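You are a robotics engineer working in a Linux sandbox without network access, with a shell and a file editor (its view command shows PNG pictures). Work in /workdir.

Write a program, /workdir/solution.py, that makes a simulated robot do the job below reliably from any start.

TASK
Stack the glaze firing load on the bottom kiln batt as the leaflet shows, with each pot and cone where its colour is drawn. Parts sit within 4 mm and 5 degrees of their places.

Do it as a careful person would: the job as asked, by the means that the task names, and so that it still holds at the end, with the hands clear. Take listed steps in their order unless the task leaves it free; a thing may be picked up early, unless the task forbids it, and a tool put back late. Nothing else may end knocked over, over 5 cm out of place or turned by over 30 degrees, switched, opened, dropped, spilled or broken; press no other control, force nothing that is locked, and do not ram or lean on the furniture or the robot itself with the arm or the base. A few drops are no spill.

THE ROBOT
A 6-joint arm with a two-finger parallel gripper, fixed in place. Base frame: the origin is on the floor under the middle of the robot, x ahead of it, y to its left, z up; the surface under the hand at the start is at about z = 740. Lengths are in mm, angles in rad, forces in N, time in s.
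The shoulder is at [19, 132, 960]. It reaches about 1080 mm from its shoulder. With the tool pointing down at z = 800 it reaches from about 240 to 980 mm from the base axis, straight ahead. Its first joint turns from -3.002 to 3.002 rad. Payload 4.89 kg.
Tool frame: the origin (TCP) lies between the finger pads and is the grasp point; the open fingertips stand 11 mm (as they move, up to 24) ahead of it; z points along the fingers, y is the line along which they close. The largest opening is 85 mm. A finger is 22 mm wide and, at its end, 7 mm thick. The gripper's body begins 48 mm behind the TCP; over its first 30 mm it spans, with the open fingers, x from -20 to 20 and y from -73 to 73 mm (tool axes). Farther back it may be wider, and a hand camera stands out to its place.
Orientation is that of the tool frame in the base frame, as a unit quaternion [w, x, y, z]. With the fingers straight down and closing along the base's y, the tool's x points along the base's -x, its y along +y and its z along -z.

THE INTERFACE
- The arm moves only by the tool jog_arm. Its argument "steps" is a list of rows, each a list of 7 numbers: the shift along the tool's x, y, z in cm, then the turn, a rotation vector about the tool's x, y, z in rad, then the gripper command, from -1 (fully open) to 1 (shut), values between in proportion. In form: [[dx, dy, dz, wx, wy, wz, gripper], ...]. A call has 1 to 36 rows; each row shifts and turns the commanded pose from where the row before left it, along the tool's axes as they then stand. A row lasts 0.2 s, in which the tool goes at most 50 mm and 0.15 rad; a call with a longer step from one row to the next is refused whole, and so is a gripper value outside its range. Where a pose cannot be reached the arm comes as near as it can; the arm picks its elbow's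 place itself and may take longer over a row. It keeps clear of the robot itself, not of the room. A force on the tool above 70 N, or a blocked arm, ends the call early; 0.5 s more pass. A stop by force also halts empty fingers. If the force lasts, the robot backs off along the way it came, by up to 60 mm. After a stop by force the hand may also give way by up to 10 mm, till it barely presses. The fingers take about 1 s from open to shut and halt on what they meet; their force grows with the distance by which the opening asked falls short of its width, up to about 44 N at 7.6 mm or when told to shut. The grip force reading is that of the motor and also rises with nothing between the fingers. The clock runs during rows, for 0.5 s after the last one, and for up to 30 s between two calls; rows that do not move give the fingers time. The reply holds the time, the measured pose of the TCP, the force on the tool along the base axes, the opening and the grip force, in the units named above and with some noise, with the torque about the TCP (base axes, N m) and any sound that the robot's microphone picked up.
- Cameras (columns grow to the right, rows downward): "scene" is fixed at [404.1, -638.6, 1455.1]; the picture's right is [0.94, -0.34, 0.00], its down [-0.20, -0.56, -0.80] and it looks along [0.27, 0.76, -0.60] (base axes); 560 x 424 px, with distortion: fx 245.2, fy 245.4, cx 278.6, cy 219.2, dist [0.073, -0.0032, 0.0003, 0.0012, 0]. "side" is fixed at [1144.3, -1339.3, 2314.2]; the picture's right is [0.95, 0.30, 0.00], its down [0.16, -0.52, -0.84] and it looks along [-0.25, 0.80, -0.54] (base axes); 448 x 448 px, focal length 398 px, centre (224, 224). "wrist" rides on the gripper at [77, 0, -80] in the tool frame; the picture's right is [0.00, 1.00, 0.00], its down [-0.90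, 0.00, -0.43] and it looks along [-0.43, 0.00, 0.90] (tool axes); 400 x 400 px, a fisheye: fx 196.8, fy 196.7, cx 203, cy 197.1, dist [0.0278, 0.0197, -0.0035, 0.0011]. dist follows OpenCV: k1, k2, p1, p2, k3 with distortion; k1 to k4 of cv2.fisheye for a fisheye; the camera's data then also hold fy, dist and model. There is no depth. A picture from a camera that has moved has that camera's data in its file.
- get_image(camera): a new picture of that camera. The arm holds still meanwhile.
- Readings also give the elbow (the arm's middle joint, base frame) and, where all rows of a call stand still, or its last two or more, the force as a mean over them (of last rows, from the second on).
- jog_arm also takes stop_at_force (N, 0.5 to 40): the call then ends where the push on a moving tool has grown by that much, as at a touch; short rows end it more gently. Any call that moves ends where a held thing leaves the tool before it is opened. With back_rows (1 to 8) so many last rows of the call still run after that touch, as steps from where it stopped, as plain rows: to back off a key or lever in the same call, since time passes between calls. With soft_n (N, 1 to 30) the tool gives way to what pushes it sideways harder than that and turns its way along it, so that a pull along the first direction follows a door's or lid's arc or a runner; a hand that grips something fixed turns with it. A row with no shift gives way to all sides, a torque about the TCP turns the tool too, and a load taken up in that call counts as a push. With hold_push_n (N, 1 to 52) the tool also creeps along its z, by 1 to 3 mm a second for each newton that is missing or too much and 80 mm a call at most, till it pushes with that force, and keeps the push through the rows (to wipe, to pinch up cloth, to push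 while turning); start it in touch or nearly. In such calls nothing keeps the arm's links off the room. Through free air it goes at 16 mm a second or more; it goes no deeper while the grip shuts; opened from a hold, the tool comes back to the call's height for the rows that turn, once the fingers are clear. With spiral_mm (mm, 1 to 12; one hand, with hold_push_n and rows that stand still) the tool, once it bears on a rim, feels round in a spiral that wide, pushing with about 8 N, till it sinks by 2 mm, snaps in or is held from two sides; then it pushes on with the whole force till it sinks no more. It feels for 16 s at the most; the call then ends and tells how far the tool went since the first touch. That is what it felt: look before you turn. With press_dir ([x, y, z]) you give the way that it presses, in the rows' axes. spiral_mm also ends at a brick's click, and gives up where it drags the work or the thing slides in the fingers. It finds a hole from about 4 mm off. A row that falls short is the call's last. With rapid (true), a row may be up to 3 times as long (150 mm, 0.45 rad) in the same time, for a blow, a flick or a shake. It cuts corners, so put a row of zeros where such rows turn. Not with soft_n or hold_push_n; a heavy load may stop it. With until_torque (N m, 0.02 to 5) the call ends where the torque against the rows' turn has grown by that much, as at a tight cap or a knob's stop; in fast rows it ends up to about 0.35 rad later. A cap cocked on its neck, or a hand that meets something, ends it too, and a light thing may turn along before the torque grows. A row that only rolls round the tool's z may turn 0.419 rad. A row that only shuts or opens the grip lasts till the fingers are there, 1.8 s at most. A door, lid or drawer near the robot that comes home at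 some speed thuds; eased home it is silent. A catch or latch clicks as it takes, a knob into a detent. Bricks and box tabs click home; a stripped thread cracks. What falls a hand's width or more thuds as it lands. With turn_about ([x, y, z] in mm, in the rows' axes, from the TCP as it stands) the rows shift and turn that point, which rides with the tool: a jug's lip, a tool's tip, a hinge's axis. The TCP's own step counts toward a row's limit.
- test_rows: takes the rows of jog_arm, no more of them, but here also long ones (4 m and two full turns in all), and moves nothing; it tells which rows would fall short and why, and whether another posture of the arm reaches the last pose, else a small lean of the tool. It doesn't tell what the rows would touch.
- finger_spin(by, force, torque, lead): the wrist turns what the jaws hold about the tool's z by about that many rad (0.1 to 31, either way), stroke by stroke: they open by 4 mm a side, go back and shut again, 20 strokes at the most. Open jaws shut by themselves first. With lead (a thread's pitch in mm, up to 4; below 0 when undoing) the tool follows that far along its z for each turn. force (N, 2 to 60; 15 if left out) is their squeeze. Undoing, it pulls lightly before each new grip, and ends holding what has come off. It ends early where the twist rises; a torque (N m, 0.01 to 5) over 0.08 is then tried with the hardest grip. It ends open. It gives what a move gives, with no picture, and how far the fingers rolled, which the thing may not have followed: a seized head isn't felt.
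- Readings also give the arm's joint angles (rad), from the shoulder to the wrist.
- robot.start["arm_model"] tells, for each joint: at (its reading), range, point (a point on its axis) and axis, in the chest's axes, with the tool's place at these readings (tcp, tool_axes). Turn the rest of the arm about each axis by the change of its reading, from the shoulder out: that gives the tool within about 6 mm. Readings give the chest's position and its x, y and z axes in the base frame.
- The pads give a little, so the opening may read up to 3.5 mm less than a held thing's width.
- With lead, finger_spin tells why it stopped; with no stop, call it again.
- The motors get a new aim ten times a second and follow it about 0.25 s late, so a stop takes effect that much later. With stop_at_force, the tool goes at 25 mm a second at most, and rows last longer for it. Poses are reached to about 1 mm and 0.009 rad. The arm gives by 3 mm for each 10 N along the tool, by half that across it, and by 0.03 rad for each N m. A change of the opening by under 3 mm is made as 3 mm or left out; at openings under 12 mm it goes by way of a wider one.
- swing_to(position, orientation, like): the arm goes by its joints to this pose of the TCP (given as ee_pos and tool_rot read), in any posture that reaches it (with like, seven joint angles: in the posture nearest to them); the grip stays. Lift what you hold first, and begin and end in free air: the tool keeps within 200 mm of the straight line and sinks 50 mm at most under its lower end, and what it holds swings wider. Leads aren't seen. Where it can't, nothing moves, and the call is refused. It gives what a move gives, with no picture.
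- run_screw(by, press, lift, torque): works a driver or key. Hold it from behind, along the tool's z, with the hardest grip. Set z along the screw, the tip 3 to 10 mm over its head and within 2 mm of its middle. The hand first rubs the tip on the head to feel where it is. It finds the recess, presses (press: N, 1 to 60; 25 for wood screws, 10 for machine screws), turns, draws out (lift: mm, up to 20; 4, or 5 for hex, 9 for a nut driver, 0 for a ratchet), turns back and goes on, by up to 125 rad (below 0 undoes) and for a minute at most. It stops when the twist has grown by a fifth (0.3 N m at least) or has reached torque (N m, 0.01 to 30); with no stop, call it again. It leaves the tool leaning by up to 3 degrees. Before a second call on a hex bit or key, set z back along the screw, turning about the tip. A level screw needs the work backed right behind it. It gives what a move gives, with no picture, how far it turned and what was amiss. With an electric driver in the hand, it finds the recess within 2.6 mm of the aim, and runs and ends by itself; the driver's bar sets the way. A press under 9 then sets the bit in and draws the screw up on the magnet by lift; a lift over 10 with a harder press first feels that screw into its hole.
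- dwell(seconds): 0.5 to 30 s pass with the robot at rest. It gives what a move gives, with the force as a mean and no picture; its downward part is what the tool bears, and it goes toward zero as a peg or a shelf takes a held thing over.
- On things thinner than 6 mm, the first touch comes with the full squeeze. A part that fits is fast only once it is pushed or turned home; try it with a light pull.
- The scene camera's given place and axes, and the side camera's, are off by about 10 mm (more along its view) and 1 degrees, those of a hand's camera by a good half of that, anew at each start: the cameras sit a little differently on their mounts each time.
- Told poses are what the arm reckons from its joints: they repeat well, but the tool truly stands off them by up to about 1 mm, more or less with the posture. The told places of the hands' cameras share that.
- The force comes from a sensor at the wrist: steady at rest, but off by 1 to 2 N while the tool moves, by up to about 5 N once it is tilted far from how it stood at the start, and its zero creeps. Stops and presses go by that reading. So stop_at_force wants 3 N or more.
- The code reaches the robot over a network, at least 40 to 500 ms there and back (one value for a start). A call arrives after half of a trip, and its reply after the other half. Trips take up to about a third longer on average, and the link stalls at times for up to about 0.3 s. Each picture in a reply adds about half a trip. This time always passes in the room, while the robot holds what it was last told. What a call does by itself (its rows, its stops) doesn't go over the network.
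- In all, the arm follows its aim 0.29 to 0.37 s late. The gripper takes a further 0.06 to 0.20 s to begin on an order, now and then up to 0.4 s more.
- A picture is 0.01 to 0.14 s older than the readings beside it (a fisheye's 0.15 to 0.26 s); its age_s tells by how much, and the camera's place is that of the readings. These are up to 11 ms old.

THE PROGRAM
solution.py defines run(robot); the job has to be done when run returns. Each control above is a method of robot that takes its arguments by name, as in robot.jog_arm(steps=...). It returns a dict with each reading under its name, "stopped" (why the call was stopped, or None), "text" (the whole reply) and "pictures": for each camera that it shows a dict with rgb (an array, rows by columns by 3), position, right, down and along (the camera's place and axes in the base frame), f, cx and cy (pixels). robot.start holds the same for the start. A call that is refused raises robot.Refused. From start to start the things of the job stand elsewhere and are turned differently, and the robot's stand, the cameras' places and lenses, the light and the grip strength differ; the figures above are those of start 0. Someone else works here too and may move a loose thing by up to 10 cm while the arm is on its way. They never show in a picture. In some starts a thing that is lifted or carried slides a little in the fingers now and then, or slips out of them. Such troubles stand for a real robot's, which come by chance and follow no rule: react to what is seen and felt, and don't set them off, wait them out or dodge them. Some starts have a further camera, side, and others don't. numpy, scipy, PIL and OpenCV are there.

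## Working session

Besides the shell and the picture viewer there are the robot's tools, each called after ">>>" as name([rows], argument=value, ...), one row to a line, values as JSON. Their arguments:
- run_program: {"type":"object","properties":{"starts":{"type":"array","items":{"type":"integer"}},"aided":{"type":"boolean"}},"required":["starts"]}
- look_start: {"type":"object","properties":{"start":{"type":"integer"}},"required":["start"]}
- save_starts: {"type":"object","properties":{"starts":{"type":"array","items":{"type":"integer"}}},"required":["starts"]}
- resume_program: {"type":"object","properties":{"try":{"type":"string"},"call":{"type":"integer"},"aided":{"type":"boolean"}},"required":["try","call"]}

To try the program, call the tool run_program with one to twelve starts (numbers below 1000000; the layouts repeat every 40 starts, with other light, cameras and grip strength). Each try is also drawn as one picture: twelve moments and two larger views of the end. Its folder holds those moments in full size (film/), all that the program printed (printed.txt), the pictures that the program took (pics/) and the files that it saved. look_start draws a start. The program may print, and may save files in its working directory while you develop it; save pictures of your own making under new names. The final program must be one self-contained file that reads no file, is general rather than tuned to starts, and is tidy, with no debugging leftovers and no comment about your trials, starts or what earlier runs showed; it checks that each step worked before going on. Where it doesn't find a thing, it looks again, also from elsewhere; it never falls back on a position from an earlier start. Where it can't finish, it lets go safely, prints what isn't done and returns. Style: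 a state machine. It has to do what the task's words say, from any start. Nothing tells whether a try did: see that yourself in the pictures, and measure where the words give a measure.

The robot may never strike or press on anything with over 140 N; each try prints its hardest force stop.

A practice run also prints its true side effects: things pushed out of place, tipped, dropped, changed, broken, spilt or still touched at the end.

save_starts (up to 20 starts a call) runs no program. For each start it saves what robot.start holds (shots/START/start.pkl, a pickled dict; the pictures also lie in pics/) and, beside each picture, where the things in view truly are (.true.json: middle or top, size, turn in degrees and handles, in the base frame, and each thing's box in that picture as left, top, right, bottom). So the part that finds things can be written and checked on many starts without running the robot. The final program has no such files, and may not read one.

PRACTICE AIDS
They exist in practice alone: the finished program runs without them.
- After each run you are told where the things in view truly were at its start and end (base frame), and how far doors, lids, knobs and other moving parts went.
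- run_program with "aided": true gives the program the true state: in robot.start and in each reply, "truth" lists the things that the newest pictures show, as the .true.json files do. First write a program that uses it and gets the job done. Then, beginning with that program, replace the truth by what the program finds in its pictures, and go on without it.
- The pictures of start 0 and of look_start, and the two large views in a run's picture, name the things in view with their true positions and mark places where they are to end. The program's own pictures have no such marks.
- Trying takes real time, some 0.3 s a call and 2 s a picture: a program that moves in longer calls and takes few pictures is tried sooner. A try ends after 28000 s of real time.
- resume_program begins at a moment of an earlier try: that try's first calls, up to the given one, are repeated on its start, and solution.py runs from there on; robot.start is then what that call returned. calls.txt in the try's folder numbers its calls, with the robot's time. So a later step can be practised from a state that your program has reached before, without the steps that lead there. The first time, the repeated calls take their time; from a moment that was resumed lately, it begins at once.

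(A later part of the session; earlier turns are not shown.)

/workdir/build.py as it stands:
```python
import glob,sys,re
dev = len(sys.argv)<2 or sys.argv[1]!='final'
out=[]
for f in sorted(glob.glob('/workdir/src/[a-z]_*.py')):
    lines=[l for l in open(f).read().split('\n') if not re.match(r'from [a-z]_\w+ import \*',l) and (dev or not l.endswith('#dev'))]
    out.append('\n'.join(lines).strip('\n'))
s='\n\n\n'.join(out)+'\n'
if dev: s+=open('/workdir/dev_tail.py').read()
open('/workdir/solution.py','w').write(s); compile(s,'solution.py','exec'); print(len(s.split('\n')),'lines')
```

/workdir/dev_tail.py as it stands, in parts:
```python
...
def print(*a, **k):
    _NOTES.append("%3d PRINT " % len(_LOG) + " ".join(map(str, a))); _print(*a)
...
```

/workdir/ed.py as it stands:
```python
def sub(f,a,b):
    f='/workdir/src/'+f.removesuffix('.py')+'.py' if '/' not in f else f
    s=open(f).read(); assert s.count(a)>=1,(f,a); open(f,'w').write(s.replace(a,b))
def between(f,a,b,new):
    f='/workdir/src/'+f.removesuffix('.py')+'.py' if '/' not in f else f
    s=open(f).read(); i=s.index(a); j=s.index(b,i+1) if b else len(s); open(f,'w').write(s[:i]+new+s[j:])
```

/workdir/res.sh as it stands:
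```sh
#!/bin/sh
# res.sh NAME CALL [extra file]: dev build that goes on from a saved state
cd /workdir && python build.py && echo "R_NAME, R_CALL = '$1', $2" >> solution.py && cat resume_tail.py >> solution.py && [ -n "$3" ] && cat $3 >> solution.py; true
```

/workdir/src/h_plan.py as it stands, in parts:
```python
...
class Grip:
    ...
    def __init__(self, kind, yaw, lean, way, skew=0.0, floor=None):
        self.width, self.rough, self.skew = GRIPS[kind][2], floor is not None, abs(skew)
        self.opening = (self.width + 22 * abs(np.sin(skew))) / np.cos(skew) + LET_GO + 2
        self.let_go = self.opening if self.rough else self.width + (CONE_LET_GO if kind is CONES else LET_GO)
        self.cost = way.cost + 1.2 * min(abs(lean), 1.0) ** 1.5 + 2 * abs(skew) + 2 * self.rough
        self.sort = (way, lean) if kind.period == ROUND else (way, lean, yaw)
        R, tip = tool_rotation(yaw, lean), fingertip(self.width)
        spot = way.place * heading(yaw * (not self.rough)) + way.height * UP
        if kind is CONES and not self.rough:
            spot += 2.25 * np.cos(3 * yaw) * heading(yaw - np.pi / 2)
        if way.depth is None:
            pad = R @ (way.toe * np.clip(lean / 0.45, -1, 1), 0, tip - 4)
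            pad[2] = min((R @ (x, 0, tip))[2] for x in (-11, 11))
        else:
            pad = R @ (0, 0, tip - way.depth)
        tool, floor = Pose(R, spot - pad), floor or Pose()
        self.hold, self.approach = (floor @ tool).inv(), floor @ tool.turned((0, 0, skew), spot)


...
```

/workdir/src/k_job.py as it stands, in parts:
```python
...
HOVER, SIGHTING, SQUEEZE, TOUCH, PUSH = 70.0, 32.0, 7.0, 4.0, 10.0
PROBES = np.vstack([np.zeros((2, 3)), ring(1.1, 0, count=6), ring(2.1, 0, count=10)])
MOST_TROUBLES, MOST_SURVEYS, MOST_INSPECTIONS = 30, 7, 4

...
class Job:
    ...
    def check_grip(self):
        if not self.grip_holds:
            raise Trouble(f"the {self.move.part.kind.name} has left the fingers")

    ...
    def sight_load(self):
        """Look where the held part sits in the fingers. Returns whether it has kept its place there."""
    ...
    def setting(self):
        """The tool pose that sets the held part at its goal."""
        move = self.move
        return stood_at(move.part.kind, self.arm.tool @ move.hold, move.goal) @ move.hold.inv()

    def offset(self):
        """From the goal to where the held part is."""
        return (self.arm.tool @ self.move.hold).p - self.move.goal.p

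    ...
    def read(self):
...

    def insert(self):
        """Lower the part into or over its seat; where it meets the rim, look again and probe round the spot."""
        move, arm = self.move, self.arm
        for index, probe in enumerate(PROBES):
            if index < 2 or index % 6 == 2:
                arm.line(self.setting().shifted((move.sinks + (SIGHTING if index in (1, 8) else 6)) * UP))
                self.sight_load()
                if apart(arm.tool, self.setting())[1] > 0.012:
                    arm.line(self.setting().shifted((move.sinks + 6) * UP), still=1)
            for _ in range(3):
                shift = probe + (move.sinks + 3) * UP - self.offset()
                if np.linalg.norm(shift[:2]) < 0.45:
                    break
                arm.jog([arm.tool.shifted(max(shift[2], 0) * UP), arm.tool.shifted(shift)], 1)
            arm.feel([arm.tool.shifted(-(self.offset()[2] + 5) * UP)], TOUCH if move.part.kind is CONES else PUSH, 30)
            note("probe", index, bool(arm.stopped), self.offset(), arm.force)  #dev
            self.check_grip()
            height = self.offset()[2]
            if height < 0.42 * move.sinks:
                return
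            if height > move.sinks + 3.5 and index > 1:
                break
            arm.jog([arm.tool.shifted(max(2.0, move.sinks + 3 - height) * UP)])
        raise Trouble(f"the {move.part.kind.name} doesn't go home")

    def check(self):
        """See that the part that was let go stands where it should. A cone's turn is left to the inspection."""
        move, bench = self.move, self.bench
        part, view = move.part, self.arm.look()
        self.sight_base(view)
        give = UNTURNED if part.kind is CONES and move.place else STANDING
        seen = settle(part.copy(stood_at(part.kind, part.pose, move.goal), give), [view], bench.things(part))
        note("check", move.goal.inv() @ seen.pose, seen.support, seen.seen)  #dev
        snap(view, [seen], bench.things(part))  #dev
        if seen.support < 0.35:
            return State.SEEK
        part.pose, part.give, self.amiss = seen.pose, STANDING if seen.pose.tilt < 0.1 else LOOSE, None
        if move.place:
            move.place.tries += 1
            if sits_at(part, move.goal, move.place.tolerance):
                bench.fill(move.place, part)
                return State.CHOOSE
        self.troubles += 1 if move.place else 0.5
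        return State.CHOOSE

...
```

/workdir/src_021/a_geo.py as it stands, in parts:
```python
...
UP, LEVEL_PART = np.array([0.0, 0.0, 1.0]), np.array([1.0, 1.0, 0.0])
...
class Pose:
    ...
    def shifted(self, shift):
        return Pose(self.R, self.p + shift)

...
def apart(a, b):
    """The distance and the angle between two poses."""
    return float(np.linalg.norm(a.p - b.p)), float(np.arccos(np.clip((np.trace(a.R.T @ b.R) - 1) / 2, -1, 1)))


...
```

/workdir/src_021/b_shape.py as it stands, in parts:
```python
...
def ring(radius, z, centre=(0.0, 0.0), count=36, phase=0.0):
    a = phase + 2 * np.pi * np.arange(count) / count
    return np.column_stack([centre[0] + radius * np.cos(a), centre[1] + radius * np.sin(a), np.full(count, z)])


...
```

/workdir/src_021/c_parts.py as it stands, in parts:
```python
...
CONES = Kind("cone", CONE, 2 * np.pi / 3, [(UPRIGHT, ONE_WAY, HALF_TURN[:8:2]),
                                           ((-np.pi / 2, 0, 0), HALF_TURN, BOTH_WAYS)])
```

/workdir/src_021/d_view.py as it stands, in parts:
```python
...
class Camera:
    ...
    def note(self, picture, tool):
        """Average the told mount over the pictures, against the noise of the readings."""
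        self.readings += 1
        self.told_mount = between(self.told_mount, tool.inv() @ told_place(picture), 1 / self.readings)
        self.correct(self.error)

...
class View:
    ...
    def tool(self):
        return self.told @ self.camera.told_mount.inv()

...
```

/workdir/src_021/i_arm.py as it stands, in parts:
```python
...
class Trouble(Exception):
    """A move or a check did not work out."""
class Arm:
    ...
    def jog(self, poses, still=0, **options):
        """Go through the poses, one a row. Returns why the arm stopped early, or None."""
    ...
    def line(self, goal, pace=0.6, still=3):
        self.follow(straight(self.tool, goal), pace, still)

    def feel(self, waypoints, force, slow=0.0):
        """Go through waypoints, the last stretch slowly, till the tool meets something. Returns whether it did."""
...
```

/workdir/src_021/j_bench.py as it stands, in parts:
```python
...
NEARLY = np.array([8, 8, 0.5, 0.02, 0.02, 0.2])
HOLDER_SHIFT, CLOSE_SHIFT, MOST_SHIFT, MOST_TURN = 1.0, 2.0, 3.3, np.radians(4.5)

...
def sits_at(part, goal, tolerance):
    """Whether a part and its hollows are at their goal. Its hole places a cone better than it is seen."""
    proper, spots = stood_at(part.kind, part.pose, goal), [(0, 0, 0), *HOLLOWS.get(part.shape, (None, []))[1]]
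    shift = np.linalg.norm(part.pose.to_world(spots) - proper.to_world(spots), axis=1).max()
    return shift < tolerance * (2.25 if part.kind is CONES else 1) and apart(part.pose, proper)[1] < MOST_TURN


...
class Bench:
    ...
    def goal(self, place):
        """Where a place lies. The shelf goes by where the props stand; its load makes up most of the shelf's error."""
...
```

```bash
cd /workdir && cat src/f_fit.py; sed -n 50,179p src/d_view.py
```

```text
from d_view import *
# ---------------------------------------------------------------- fitting shapes to pictures

FREE = np.array([30, 30, 30, 0.5, 0.5, 0.5])
LEVEL = np.array([30, 30, 0.02, 1e-4, 1e-4, 0.5])
MOUNT_GIVE = np.array([8, 8, 8, 0.02, 0.02, 0.02])
STEP = 0.5


def visible_contour(body, view, others=()):
    """The body's edge points in a view: local points, pixels, outward normals and kinds."""
    eye = view.place.p
    points, tangents, outward, kinds = body.shape.contour(body.pose.to_local(eye))
    if not len(points):
        return points, np.zeros((0, 2)), np.zeros((0, 2)), kinds
    world = body.pose.to_world(np.stack([points, points + 0.1 * tangents, points + 0.1 * outward]))
    pixels, ahead, outside = view.pixels(world)
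    normals = unit(ahead - pixels)[:, ::-1] * [1, -1]
    normals *= np.where(((outside - pixels) * normals).sum(1) < 0, -1, 1)[:, None]
    end_on = np.abs((unit(eye - world[0]) * (tangents @ body.pose.R.T)).sum(1)) > 0.97
    keep = view.shows(pixels) & ~end_on & (points[:, 2] > body.sunk)
    for other in others:
        if keep.any():
            keep[keep] = ~other.hides(world[0][keep], eye)
    return points[keep], pixels[keep], normals[keep], kinds[keep]


def in_the_way(others, body, eye):
    """Those of the other bodies that might hide some of this one."""
    line = np.linspace(body.centre, eye, 16)
    return [other for other in others if other is not body and other.gap(line).min() < body.shape.radius + 10
            and other.top > body.bottom + 1]


def search_lines(pixels, normals, reach):
    offsets = np.arange(-reach, reach + STEP / 2, STEP)
    return offsets, pixels[:, None] + offsets[:, None] * normals[:, None]


def strongest(response, offsets, reach):
    """For each line of responses, the offset and height of its best peak; near peaks are preferred."""
    left, here, right = response[:, :-2], response[:, 1:-1], response[:, 2:]
    offsets = offsets[1:-1]
    peaks = here * ((here >= left) & (here > right)) * np.exp(-(offsets / reach) ** 2) * (np.abs(offsets) <= reach)
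    rows, best = np.arange(len(here)), peaks.argmax(1)
    a, b, c = left[rows, best], here[rows, best], right[rows, best]
    shift = np.clip(0.5 * (a - c) / np.minimum(a - 2 * b + c, -1e-6), -1, 1)
    return offsets[best] + STEP * shift, np.where(peaks[rows, best] > 0, b, 0)


def edge_offsets(view, pixels, normals, kinds, reach):
    """How far along its normal each edge truly lies, and how clear it is (0 to 1)."""
    offsets, lines = search_lines(pixels, normals, reach + 2.0)
    colours = sample(view.smooth, lines, cv2.INTER_CUBIC)
    grey = colours.mean(2)
    step = np.linalg.norm(colours[:, 5:-1] - colours[:, 1:-5], axis=2)
    valley = np.maximum(np.minimum(grey[:, 6:], grey[:, :-6]) - grey[:, 3:-3], 0)
    valley = np.where(valley > 0, (grey[:, 6:] + grey[:, :-6]) / 2 - grey[:, 3:-3], 0)
    response = np.where((kinds == PRINT)[:, None], 5 * valley, step) * sample(view.clear, lines)[:, 3:-3]
    found, height = strongest(response, offsets[3:-3], reach)
    return found, height ** 2 / (height ** 2 + 22.0 ** 2)


def region_offsets(view, colour, pixels, normals, reach):
    """The same for the border of a patch of the given colour."""
    offsets, lines = search_lines(pixels, normals, reach + 3.5)
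    total = np.cumsum(view.likeness(colour, lines), axis=1)
    response = (2 * total[:, 6:-6] - total[:, :-12] - total[:, 12:]) / 6
    response *= sample(view.clear, lines)[:, 12:]
    found, height = strongest(np.maximum(response, 0), offsets[6:-6] + STEP / 2, reach)
    return found, np.clip(1.5 * height, 0, 1) ** 2


def fit(bodies, views, reaches=(3, 2, 1.5, 1.5), by_colour=False, others=(), camera=None, axes=np.eye(3)):
    """Move the bodies (and the camera's mount, if given) till their edges meet those in the views.

    Each body's give says how far it may shift along and turn about the axes.
    """
    starts = [(body.centre, body.pose.R) for body in bodies]
    blockers = [[in_the_way([*bodies, *others], body, view.place.p) for view in views] for body in bodies]
    size = 6 * len(bodies) + 6
    for reach in reaches:
        blocks = []
        for index, body in enumerate(bodies):
            for view, hiding in zip(views, blockers[index]):
                points, pixels, normals, kinds = visible_contour(body, view, hiding)
                if by_colour:
                    points, pixels, normals = (a[kinds == OUTLINE] for a in (points, pixels, normals))
                if len(points) < 5:
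                    continue
                if by_colour:
                    found, clarity = region_offsets(view, body.colour, pixels, normals, reach)
                else:
                    found, clarity = edge_offsets(view, pixels, normals, kinds, reach)
                place, world = view.place, body.pose.to_world(points)
                seen = place.to_local(world)
                moved = view.camera.project(seen + 0.01 * np.eye(3)[:, None])
                slope = ((moved - pixels) * normals).sum(2).T / 0.01
                own = slope @ place.R.T @ axes
                jacobian = np.zeros((len(points), size))
                jacobian[:, 6 * index:6 * index + 6] = np.hstack([own, np.cross((world - body.centre) @ axes, own)])
                jacobian[:, -6:] = -np.hstack([slope, np.cross(seen, slope)])
                blocks.append((jacobian, found, clarity, np.full(len(points), index)))
        if not blocks:
            for body in bodies:
                body.support, body.seen = 0.0, 0
            return
        jacobian, found, clarity, owner = (np.concatenate(column) for column in zip(*blocks))
        give = np.concatenate([body.give for body in bodies] + [MOUNT_GIVE if camera else np.full(6, 1e-7)])
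        drift = [np.concatenate([(body.centre - centre) @ axes, rotvec(body.pose.R @ R.T) @ axes])
                 for body, (centre, R) in zip(bodies, starts)]
        drift = np.concatenate(drift + [camera.error if camera else np.zeros(6)])
        scaled, change = jacobian * give, np.zeros(size)
        for width in (reach, reach / 2, reach / 4, reach / 4):
            weight = clarity / (1 + ((found - scaled @ change) / width) ** 2) / (0.3 + reach / 4) ** 2
            change = np.linalg.solve((scaled.T * weight) @ scaled + np.eye(size),
                                     (scaled.T * weight) @ found - drift / give)
        agree = clarity * np.exp(-((found - scaled @ change) / 0.8) ** 2)
        change *= give
        for index, body in enumerate(bodies):
            pivot = Pose(axes, body.centre)
            body.pose = pivot.nudged(change[6 * index:6 * index + 6]) @ pivot.inv() @ body.pose
            body.seen = int((owner == index).sum())
            body.support = float(agree[owner == index].sum() / max(body.seen, 1))
        if camera:
            camera.correct(camera.error + change[-6:])
    """How far the fingertips stand ahead of the TCP."""
    return -33.0 + np.sqrt(57.5 ** 2 - (opening / 2 - 5.7) ** 2)


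def hand_pieces(opening):
    """The gripper as convex pieces in the tool frame."""
    tip, face = fingertip(opening), opening / 2
    right = [box(-11, 11, face, face + 8, tip - 38, tip),
             np.vstack([box(-11, 11, face + 2, face + 8, tip - 57, tip - 16),
                        box(-14, 14, face + 8, face + 31, tip - 57, tip - 44)]),
             np.vstack([box(-20, 20, face + 1, face + 14, tip - 51, tip - 38), box(-20, 20, 6, 20, -84, -70)]),
             np.vstack([box(-14, 14, face + 18, face + 31, tip - 57, tip - 45),
                        box(-14, 14, 30, 50 + 0.22 * opening, -95, -66)])]
    palm = np.vstack([box(-20, 20, -22, 22, -52, -50), turned((40, -68), (42, -95), count=12)])
    return right + [piece * [1, -1, 1] for piece in right] + [palm]


def rotation_of(quaternion):
    w, x, y, z = quaternion
    return Rotation.from_quat([x, y, z, w]).as_matrix()


def told_place(picture):
    axes = np.column_stack([picture["right"], picture["down"], picture["along"]])
    u, _, vt = np.linalg.svd(axes)
    return Pose(u @ vt, picture["position"])


class Camera:
    """The wrist camera: its fisheye lens, its told mount and how far that is off."""

    def __init__(self, picture, tool):
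        self.focal = np.array([picture["f"], picture["fy"]], float)
        self.centre = np.array([picture["cx"], picture["cy"]], float)
        self.lens = np.array([*picture["dist"][::-1], 1.0])
        self.told_mount, self.readings = tool.inv() @ told_place(picture), 0
        self.calibrated, self.cast = False, np.zeros(2)
        self.correct(np.zeros(6))

    def correct(self, error):
        self.error, self.correction = error, Pose().nudged(error)
        self.mount = self.told_mount @ self.correction

    def note(self, picture, tool):
        """Average the told mount over the pictures, against the noise of the readings."""
        self.readings += 1
        self.told_mount = between(self.told_mount, tool.inv() @ told_place(picture), 1 / self.readings)
        self.correct(self.error)

    def project(self, points):
        r = np.hypot(points[..., 0], points[..., 1]) + 1e-9
        theta = np.minimum(np.arctan2(r, points[..., 2]), 1.6)
        return points[..., :2] * (theta * np.polyval(self.lens, theta * theta) / r)[..., None] * self.focal + self.centre


def sample(image, pixels, method=cv2.INTER_LINEAR):
    """The image's values at pixel positions given as a 2-D array of (column, row)."""
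    if pixels.dtype == np.int16:
        return cv2.remap(image, pixels, None, cv2.INTER_NEAREST, borderMode=cv2.BORDER_CONSTANT)
    return cv2.remap(image, pixels.astype(np.float32), None, method, borderMode=cv2.BORDER_CONSTANT)


class View:
    """One wrist picture, with the place it was taken from."""

    def __init__(self, picture, camera, opening):
        self.camera, self.opening = camera, opening
        self.told = told_place(picture)
        self.rgb = np.ascontiguousarray(picture["rgb"], np.uint8)
        self.smooth = cv2.GaussianBlur(self.rgb.astype(np.float32), (0, 0), 0.6)
        self.forget()

    def forget(self):
        """Drop what was worked out under an earlier calibration."""
        self.maps = {}

    @property
    def place(self):
        return self.told @ self.camera.correction

    @property
    def tool(self):
        return self.told @ self.camera.told_mount.inv()

    def pixels(self, points):
        return self.camera.project(self.place.to_local(points))

    @property
    def clear(self):
        """1 where the picture shows the room, 0 on the hand and outside the lens's circle."""
        if "clear" not in self.maps:
            blind = np.zeros(self.rgb.shape[:2], np.uint8)
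            for piece in hand_pieces(self.opening):
                outline = self.camera.project(self.camera.mount.to_local(piece))
                cv2.fillConvexPoly(blind, cv2.convexHull(outline.round().astype(np.int32)), 1)
            margin = 5 if self.camera.calibrated else 25
            blind = cv2.dilate(blind, np.ones((margin, margin), np.uint8))
            rows, columns = np.indices(blind.shape)
            radius = np.hypot(columns - self.camera.centre[0], rows - self.camera.centre[1])
            blind[(radius > 0.5 * blind.shape[0]) & (self.smooth.max(2) < 12)] = 1
            blind[[0, -1], :] = blind[:, [0, -1]] = 1
            self.maps["clear"] = 1 - cv2.dilate(blind, np.ones((3, 3), np.uint8))
        return self.maps["clear"]

    def shows(self, pixels):
        return sample(self.clear, np.atleast_2d(pixels)[None])[0] > 0

    def likeness(self, colour, pixels):
        """From 0 to 1, how much the picture looks like the colour at the pixels."""
        if "colours" not in self.maps:
            exposure = float(np.percentile(self.smooth.max(2)[self.clear > 0], 80))
            self.maps["colours"] = classify(self.smooth, max(exposure, 120.0), self.camera.cast)
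        return sample(self.maps["colours"][colour], pixels) / np.float32(255)

    @property
    def grain(self):
        """For each pixel, the cosine and sine of twice the edge's direction, scaled by how clear the edge is."""
        if "grain" not in self.maps:
            x, y = (cv2.Sobel(self.smooth, cv2.CV_32F, *order, scale=1 / 8) for order in ((1, 0), (0, 1)))
            xx, xy, yy = (x * x).sum(2), (x * y).sum(2), (y * y).sum(2)
            self.maps["grain"] = cv2.GaussianBlur(np.dstack([xx - yy, 2 * xy]) / (xx + yy + 36)[..., None], (0, 0), 0.7)
        return self.maps["grain"]

    def covered(self, bodies, margin=5):
        """1 on and near the bodies' images."""
        mask = np.zeros(self.rgb.shape[:2], np.uint8)
        for body in bodies:
            outline = self.pixels(body.pose.to_world(np.vstack([body.shape.corners, body.shape.points])))
            cv2.fillConvexPoly(mask, cv2.convexHull(outline.round().astype(np.int32)), 1)
        return cv2.dilate(mask, np.ones((margin, margin), np.uint8))
```

```bash
cd /workdir && export OMP_NUM_THREADS=1 OPENBLAS_NUM_THREADS=1 && cat > t_probe2.py <<'E'
import sys,re,glob
for r in sys.argv[1:]:
    try: T=open(r+'/notes.txt').read().split('== CHOOSE')
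    except: continue
    for blk in T:
        m=re.findall(r'plan step \d: (\w+ \w+)',blk); p=re.findall(r'probe (\d+) \w+ \[(.*?)\]',blk)
        if m and len(p)>1: print(r[5:],m[-1],len(p),[b for a,b in p][:20])
E
python t_probe2.py runs/01[3-9]_* runs/02* | cut -c1-420; sed -n 200,226p src/g_search.py
```

```text
013_start62 white prop 18 ['-0.62 -0.40 13.44', '-0.13 0.25 13.21', '1.09 -0.92 13.00', '0.88 1.29 13.30', '-0.94 0.42 13.13', '-1.20 0.24 13.16', '-0.46 -0.86 13.28', '0.37 -1.06 13.28', '2.29 0.01 13.16', '1.70 1.28 13.33', '0.56 2.32 13.23', '-0.52 1.86 13.06', '-1.90 1.03 12.93', '-2.57 -0.40 12.96', '-2.16 -1.27 13.24', '-1.17 -2.08 12.96', '0.47 -1.84 13.09', '1.58 -1.06 13.24']
013_start78 red cone 2 ['-0.40 0.45 10.49', '-0.29 -0.02 0.40']
014_start178 red cone 2 ['-0.41 -0.28 10.31', '-0.06 0.01 0.53']
014_start59 red cone 2 ['-0.19 0.04 10.41', '0.46 0.99 0.38']
015_start14 red cone 2 ['-0.01 0.18 16.92', '0.21 0.55 0.53']
015_start17 white cone 3 ['0.52 -0.07 7.50', '-0.26 -0.24 7.78', '1.19 -0.48 -1.90']
015_start17 red cone 3 ['-0.05 -0.94 11.55', '0.09 -0.16 9.81', '1.61 0.22 0.41']
015_start17 grey cone 2 ['-0.17 -0.61 10.77', '-0.43 -0.52 -1.04']
016_start35 grey cone 18 ['0.06 -0.12 16.80', '-0.36 -0.25 16.73', '0.69 -0.17 16.89', '0.79 0.79 16.69', '-0.51 1.35 16.30', '-1.37 0.14 15.81', '-0.57 -0.92 15.80', '0.59 -0.47 16.19', '1.85 0.14 16.32', '1.54 1.30 16.43', '-0.06 2.03 16.01', '-0.66 1.93 15.91', '-1.86 1.63 15.61', '-2.36 -0.27 15.41', '-2.33 -1.11 15.87', '-0.12 -1.93 15.85', '0.98 -1.84 15.98', '1.56 -0.79 15.97']
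017_start122 white prop 2 ['-0.49 -1.01 3.84', '-0.33 -0.85 3.62']
017_start128 grey cone 2 ['0.36 0.32 10.16', '-0.01 0.17 -0.11']
018_start1003 red cone 18 ['0.70 0.01 10.15', '-0.19 -0.89 8.08', '1.26 0.76 10.18', '0.36 0.96 10.18', '-1.04 1.16 9.88', '-0.84 -0.24 9.98', '0.06 -1.34 8.98', '0.66 -1.24 7.78', '2.47 -0.61 9.92', '1.26 1.13 10.11', '0.76 2.03 10.01', '-0.44 1.93 10.31', '-1.24 1.13 10.11', '-2.04 0.33 10.01', '-1.16 -0.97 10.22', '-0.66 -1.47 10.02', '0.85 -1.81 7.53', '1.95 -1.31 -1.97']
019_start1043 red cone 2 ['-0.44 0.12 12.73', '0.04 0.05 -0.10']
020_start1088 grey cone 3 ['-0.39 0.29 11.85', '0.14 -0.30 9.72', '1.31 0.74 0.10']
021_start1131 grey cone 2 ['0.10 0.05 17.15', '-0.43 0.25 0.73']
021_start1141 red cone 12 ['-0.20 0.33 12.18', '0.65 -0.16 12.05', '0.75 -0.17 12.05', '0.45 1.43 12.15', '0.05 0.83 12.15', '-1.15 -0.47 11.95', '-0.65 -0.87 12.15', '0.65 -0.97 11.95', '2.44 0.28 10.12', '1.74 0.98 9.32', '1.14 2.18 9.62', '-0.06 2.08 0.22']
        return np.mean(colour_inside(one, [view], others) or 0.0)

    def gain(one):
        """How many more edge points it explains, less a toll for the slide and the swing."""
        slide = (one.pose.to_world(firm.pose.to_local(pads)) - pads) / [4, 4, 12]
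        toll = 4 + 0.05 * one.seen + slide @ slide + (apart(one.pose, firm.pose)[1] / 0.25) ** 2
        return one.support * one.seen - firm.support * max(firm.seen, one.seen) - toll if one.support > 0.35 else -1

    last = part.copy(tool @ holds[-1], FIRM)
    shown, unscreened = (len(visible_contour(last, view, screens)[0]) for screens in (others, ()))
    if shown < 0.7 * unscreened:
        return last
    fits = [(fitted(tool @ hold, FIRM, reaches), (tool @ hold).to_world(part.shape.middle))
            for hold in holds for reaches in ((3, 2, 1.5, 1.5), (1.5, 1.5), (0.8,))]
    firm = max(fits, key=lambda pair: pair[0].support - 0.03 * np.linalg.norm(pair[0].centre - pair[1]) ** 2)[0]
    tries = [fitted(last.pose.turned(swing * across, pads).shifted(ahead * np.cross(across, UP) - down * UP),
                    SLID, (5, 3, 2, 1.5, 1.5)) for swing in SWINGS for ahead, down in SLIDES]
    slid = [one for one in tries if gain(one) > 0 and coloured(one) > coloured(firm) - 0.15]
    return max(slid, key=gain, default=firm)


def rides_on(body, base):
    """Whether a body stands in a hollow of another."""
    shape, seats = HOLLOWS.get(base.shape, (None, None))
    return (body.shape is shape and body.pose.tilt < 0.3
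            and np.linalg.norm(base.pose.to_world(seats) - body.pose.p, axis=1).min() < 7)
```

```bash
cd /workdir && export OMP_NUM_THREADS=1 OPENBLAS_NUM_THREADS=1 && python - <<'E'
from ed import *
sub('k_job','''PROBES = np.vstack([np.zeros((2, 3)), ring(1.1, 0, count=6), ring(2.1, 0, count=10)])
''','''PROBES = [(0, 0), (0, 0), (1.3, 0), (-1.3, 0), (0, 1.1), (0, -1.1), (2.6, 0), (-2.6, 0),
          (1.3, 1.5), (1.3, -1.5), (-1.3, 1.5), (-1.3, -1.5), (3.9, 0), (-3.9, 0), (0, 2.3), (0, -2.3)]
''')
between('k_job','    def insert(self):','    def check(self):','''    def insert(self):
        """Lower the part into or over its seat. Where it meets the rim, look again and probe, mostly along the pads."""
        move, arm = self.move, self.arm
        for index, (ahead, aside) in enumerate(PROBES):
            if index in (0, 1, 2, 8):
                arm.line(self.setting().shifted((move.sinks + (SIGHTING if index in (1, 8) else 6)) * UP))
                self.sight_load()
                if apart(arm.tool, self.setting())[1] > 0.012:
                    arm.line(self.setting().shifted((move.sinks + 6) * UP), still=1)
            across = arm.tool.R[:, 1] * LEVEL_PART
            for _ in range(2):
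                height = self.push_in(ahead * np.cross(across, UP) + aside * across)
                if height < 0.42 * move.sinks:
                    return
                arm.jog([arm.tool.shifted(max(2.0, move.sinks + 3 - height) * UP)])
                if height > move.sinks - 1.2:
                    break
            if height > move.sinks + 3.5 and index > 1:
                break
        raise Trouble(f"the {move.part.kind.name} doesn't go home")

    def push_in(self, probe):
        """Bring the held part down, so far beside its goal. Returns how high over the goal it stops."""
        move, arm = self.move, self.arm
        for _ in range(3):
            shift = probe + (move.sinks + 3) * UP - self.offset()
            if np.linalg.norm(shift[:2]) < 0.45:
                break
            arm.jog([arm.tool.shifted(max(shift[2], 0) * UP), arm.tool.shifted(shift)], 1)
        arm.feel([arm.tool.shifted(-(self.offset()[2] + 5) * UP)], TOUCH if move.part.kind is CONES else PUSH, 30)
        note("probe", 0, bool(arm.stopped), self.offset(), arm.force)  #dev
        self.check_grip()
        return self.offset()[2]

''')
sub('j_bench','HOLDER_SHIFT, CLOSE_SHIFT, MOST_SHIFT, MOST_TURN = 1.0, 2.0, 3.3, np.radians(4.5)','HOLDER_SHIFT, CLOSE_SHIFT, MOST_SHIFT, TURN_PER_SHIFT = 1.0, 2.0, 3.3, np.radians(1.3)')
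sub('j_bench','''    return shift < tolerance * (2.25 if part.kind is CONES else 1) and apart(part.pose, proper)[1] < MOST_TURN
''','''    return max(shift / (2.25 if part.kind is CONES else 1), apart(part.pose, proper)[1] / TURN_PER_SHIFT) < tolerance
''')
sub('h_plan','''        self.sort = (way''','''        self.cost += 4 * max(-lean, 0) * (kind is CONES and not self.rough)
        self.sort = (way''')
E
grep -n "MOST_TURN" src/*.py; grep -h "review step 8" runs/02*/notes.txt runs/019*/notes.txt | sed 's/.*holder //' | awk '{print $5}' | sort | uniq -c;  grep -h "review" runs/02*/notes.txt | sed 's/.* t\([0-9.]*\)>.*/\1/' | sort -n | tail -5; grep -h " check " runs/02*/notes.txt | sed 's/.* t\([0-9.]*\)>.*/\1/' | sort -n | tail -5;  grep "review step 8" runs/021_start1156/notes.txt; python t_comp.py runs/020_* runs/021_*
```

```text
     40 t0.0>
      3 t0.1>
      3 t0.2>
      9 t0.3>
     10 t0.4>
      3 t0.5>
      1 t0.7>
0.4
0.4
0.4
0.4
0.7
0.0
0.0
0.1
0.2
0.4
334 1426 review step 8: red cone at [-36.0, 0.0] on the holder <0.6 0.5 0.0 y-0.7 t0.0> 0.63 336
334 1427 review step 8: white cone at [0.0, 0.0] on the holder <-0.0 0.5 0.0 y2.3 t0.0> 0.61 399
334 1427 review step 8: grey cone at [36.0, 0.0] on the holder <-0.0 0.8 0.0 y-1.7 t0.0> 0.62 385
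start1083 she [-1.0, 0.2] pin [-0.7, -0.0] gre [-0.7, -1.8] hol [-2.0, -0.3] red [-2.3, -0.5] whi [-2.3, -0.4]
start1085 she [2.0, -0.4] pin [2.6, 0.5] gre [1.8, -0.2] hol [0.5, 0.5] red [0.2, 0.7] whi [1.6, -0.3]
start1088 she [0.1, 1.0] pin [-0.5, -0.8] gre [-0.2, -0.0] hol [-0.3, -0.0] red [-1.1, 0.5] whi [-1.2, -0.2]
start1089 she [0.8, -1.2] pin [0.1, -1.4] gre [0.7, -1.1] hol [-0.6, -1.7] red [-0.4, -2.3] whi [0.4, -2.7]
start1093 she [0.0, 0.0] pin [-0.3, -1.4] gre [0.0, -1.4] hol [-2.1, -0.6] red [-2.4, -0.7] whi [-1.8, -0.7]
start1095 she [0.0, 0.0] pin [0.2, 0.5] gre [1.0, -0.2] hol [-1.5, 1.2] red [-1.7, 3.0] whi [-2.7, 1.0]
start1101 she [-0.2, -1.0] pin [-0.9, -1.3] gre [0.0, -1.6] hol [-0.8, -1.9] red [-1.6, -1.3] whi [-0.7, -1.7]
start1131 she [1.0, -0.1] pin [0.9, 0.3] gre [0.5, -0.5] hol [1.6, -0.5] red [1.8, -0.3] whi [0.8, 0.6]
start1138 she [-0.2, -1.4] pin [-0.2, -1.2] gre [0.3, -0.4] hol [-0.4, -1.3] red [-1.0, -2.0] whi [-0.4, -2.3]
start1141 she [0.2, 1.0] pin [-1.7, 0.7] gre [-0.7, 0.7] hol [-0.3, 0.1] red [-1.2, 0.4] whi [-0.1, 0.3]
start1155 she [-1.1, -0.8] pin [-0.9, 0.0] gre [-0.4, -0.3] hol [-1.2, -0.2] red [-1.2, 0.9] whi [-1.9, 0.5]
start1156 she [2.0, -0.3] pin [0.1, -1.2] gre [0.6, -1.2] hol [0.7, -1.9] red [1.8, -2.1] whi [1.6, -1.1]
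start1186 she [-2.1, -0.8] pin [-1.3, -0.9] gre [-1.8, 0.1] hol [-1.0, -0.2] red [-1.4, 0.6] whi [-1.4, 0.6]
shelf mean [0.11, -0.3] sd [1.11, 0.72] max 2.2
pink mean [-0.2, -0.47] sd [1.05, 0.77] max 2.7
green mean [0.1, -0.61] sd [0.87, 0.73] max 2.0
holder mean [-0.55, -0.53] sd [1.03, 0.92] max 2.2
red f mean [-0.81, -0.23] sd [1.29, 1.43] max 3.4
white f mean [-0.62, -0.49] sd [1.38, 1.11] max 2.9
```

```bash
cd /workdir && export OMP_NUM_THREADS=1 OPENBLAS_NUM_THREADS=1 && python build.py && cp -r src src_023; df -h /workdir | tail -1
```

```text
2503 lines
/dev/vda        252G   11G   72G  13% /
```

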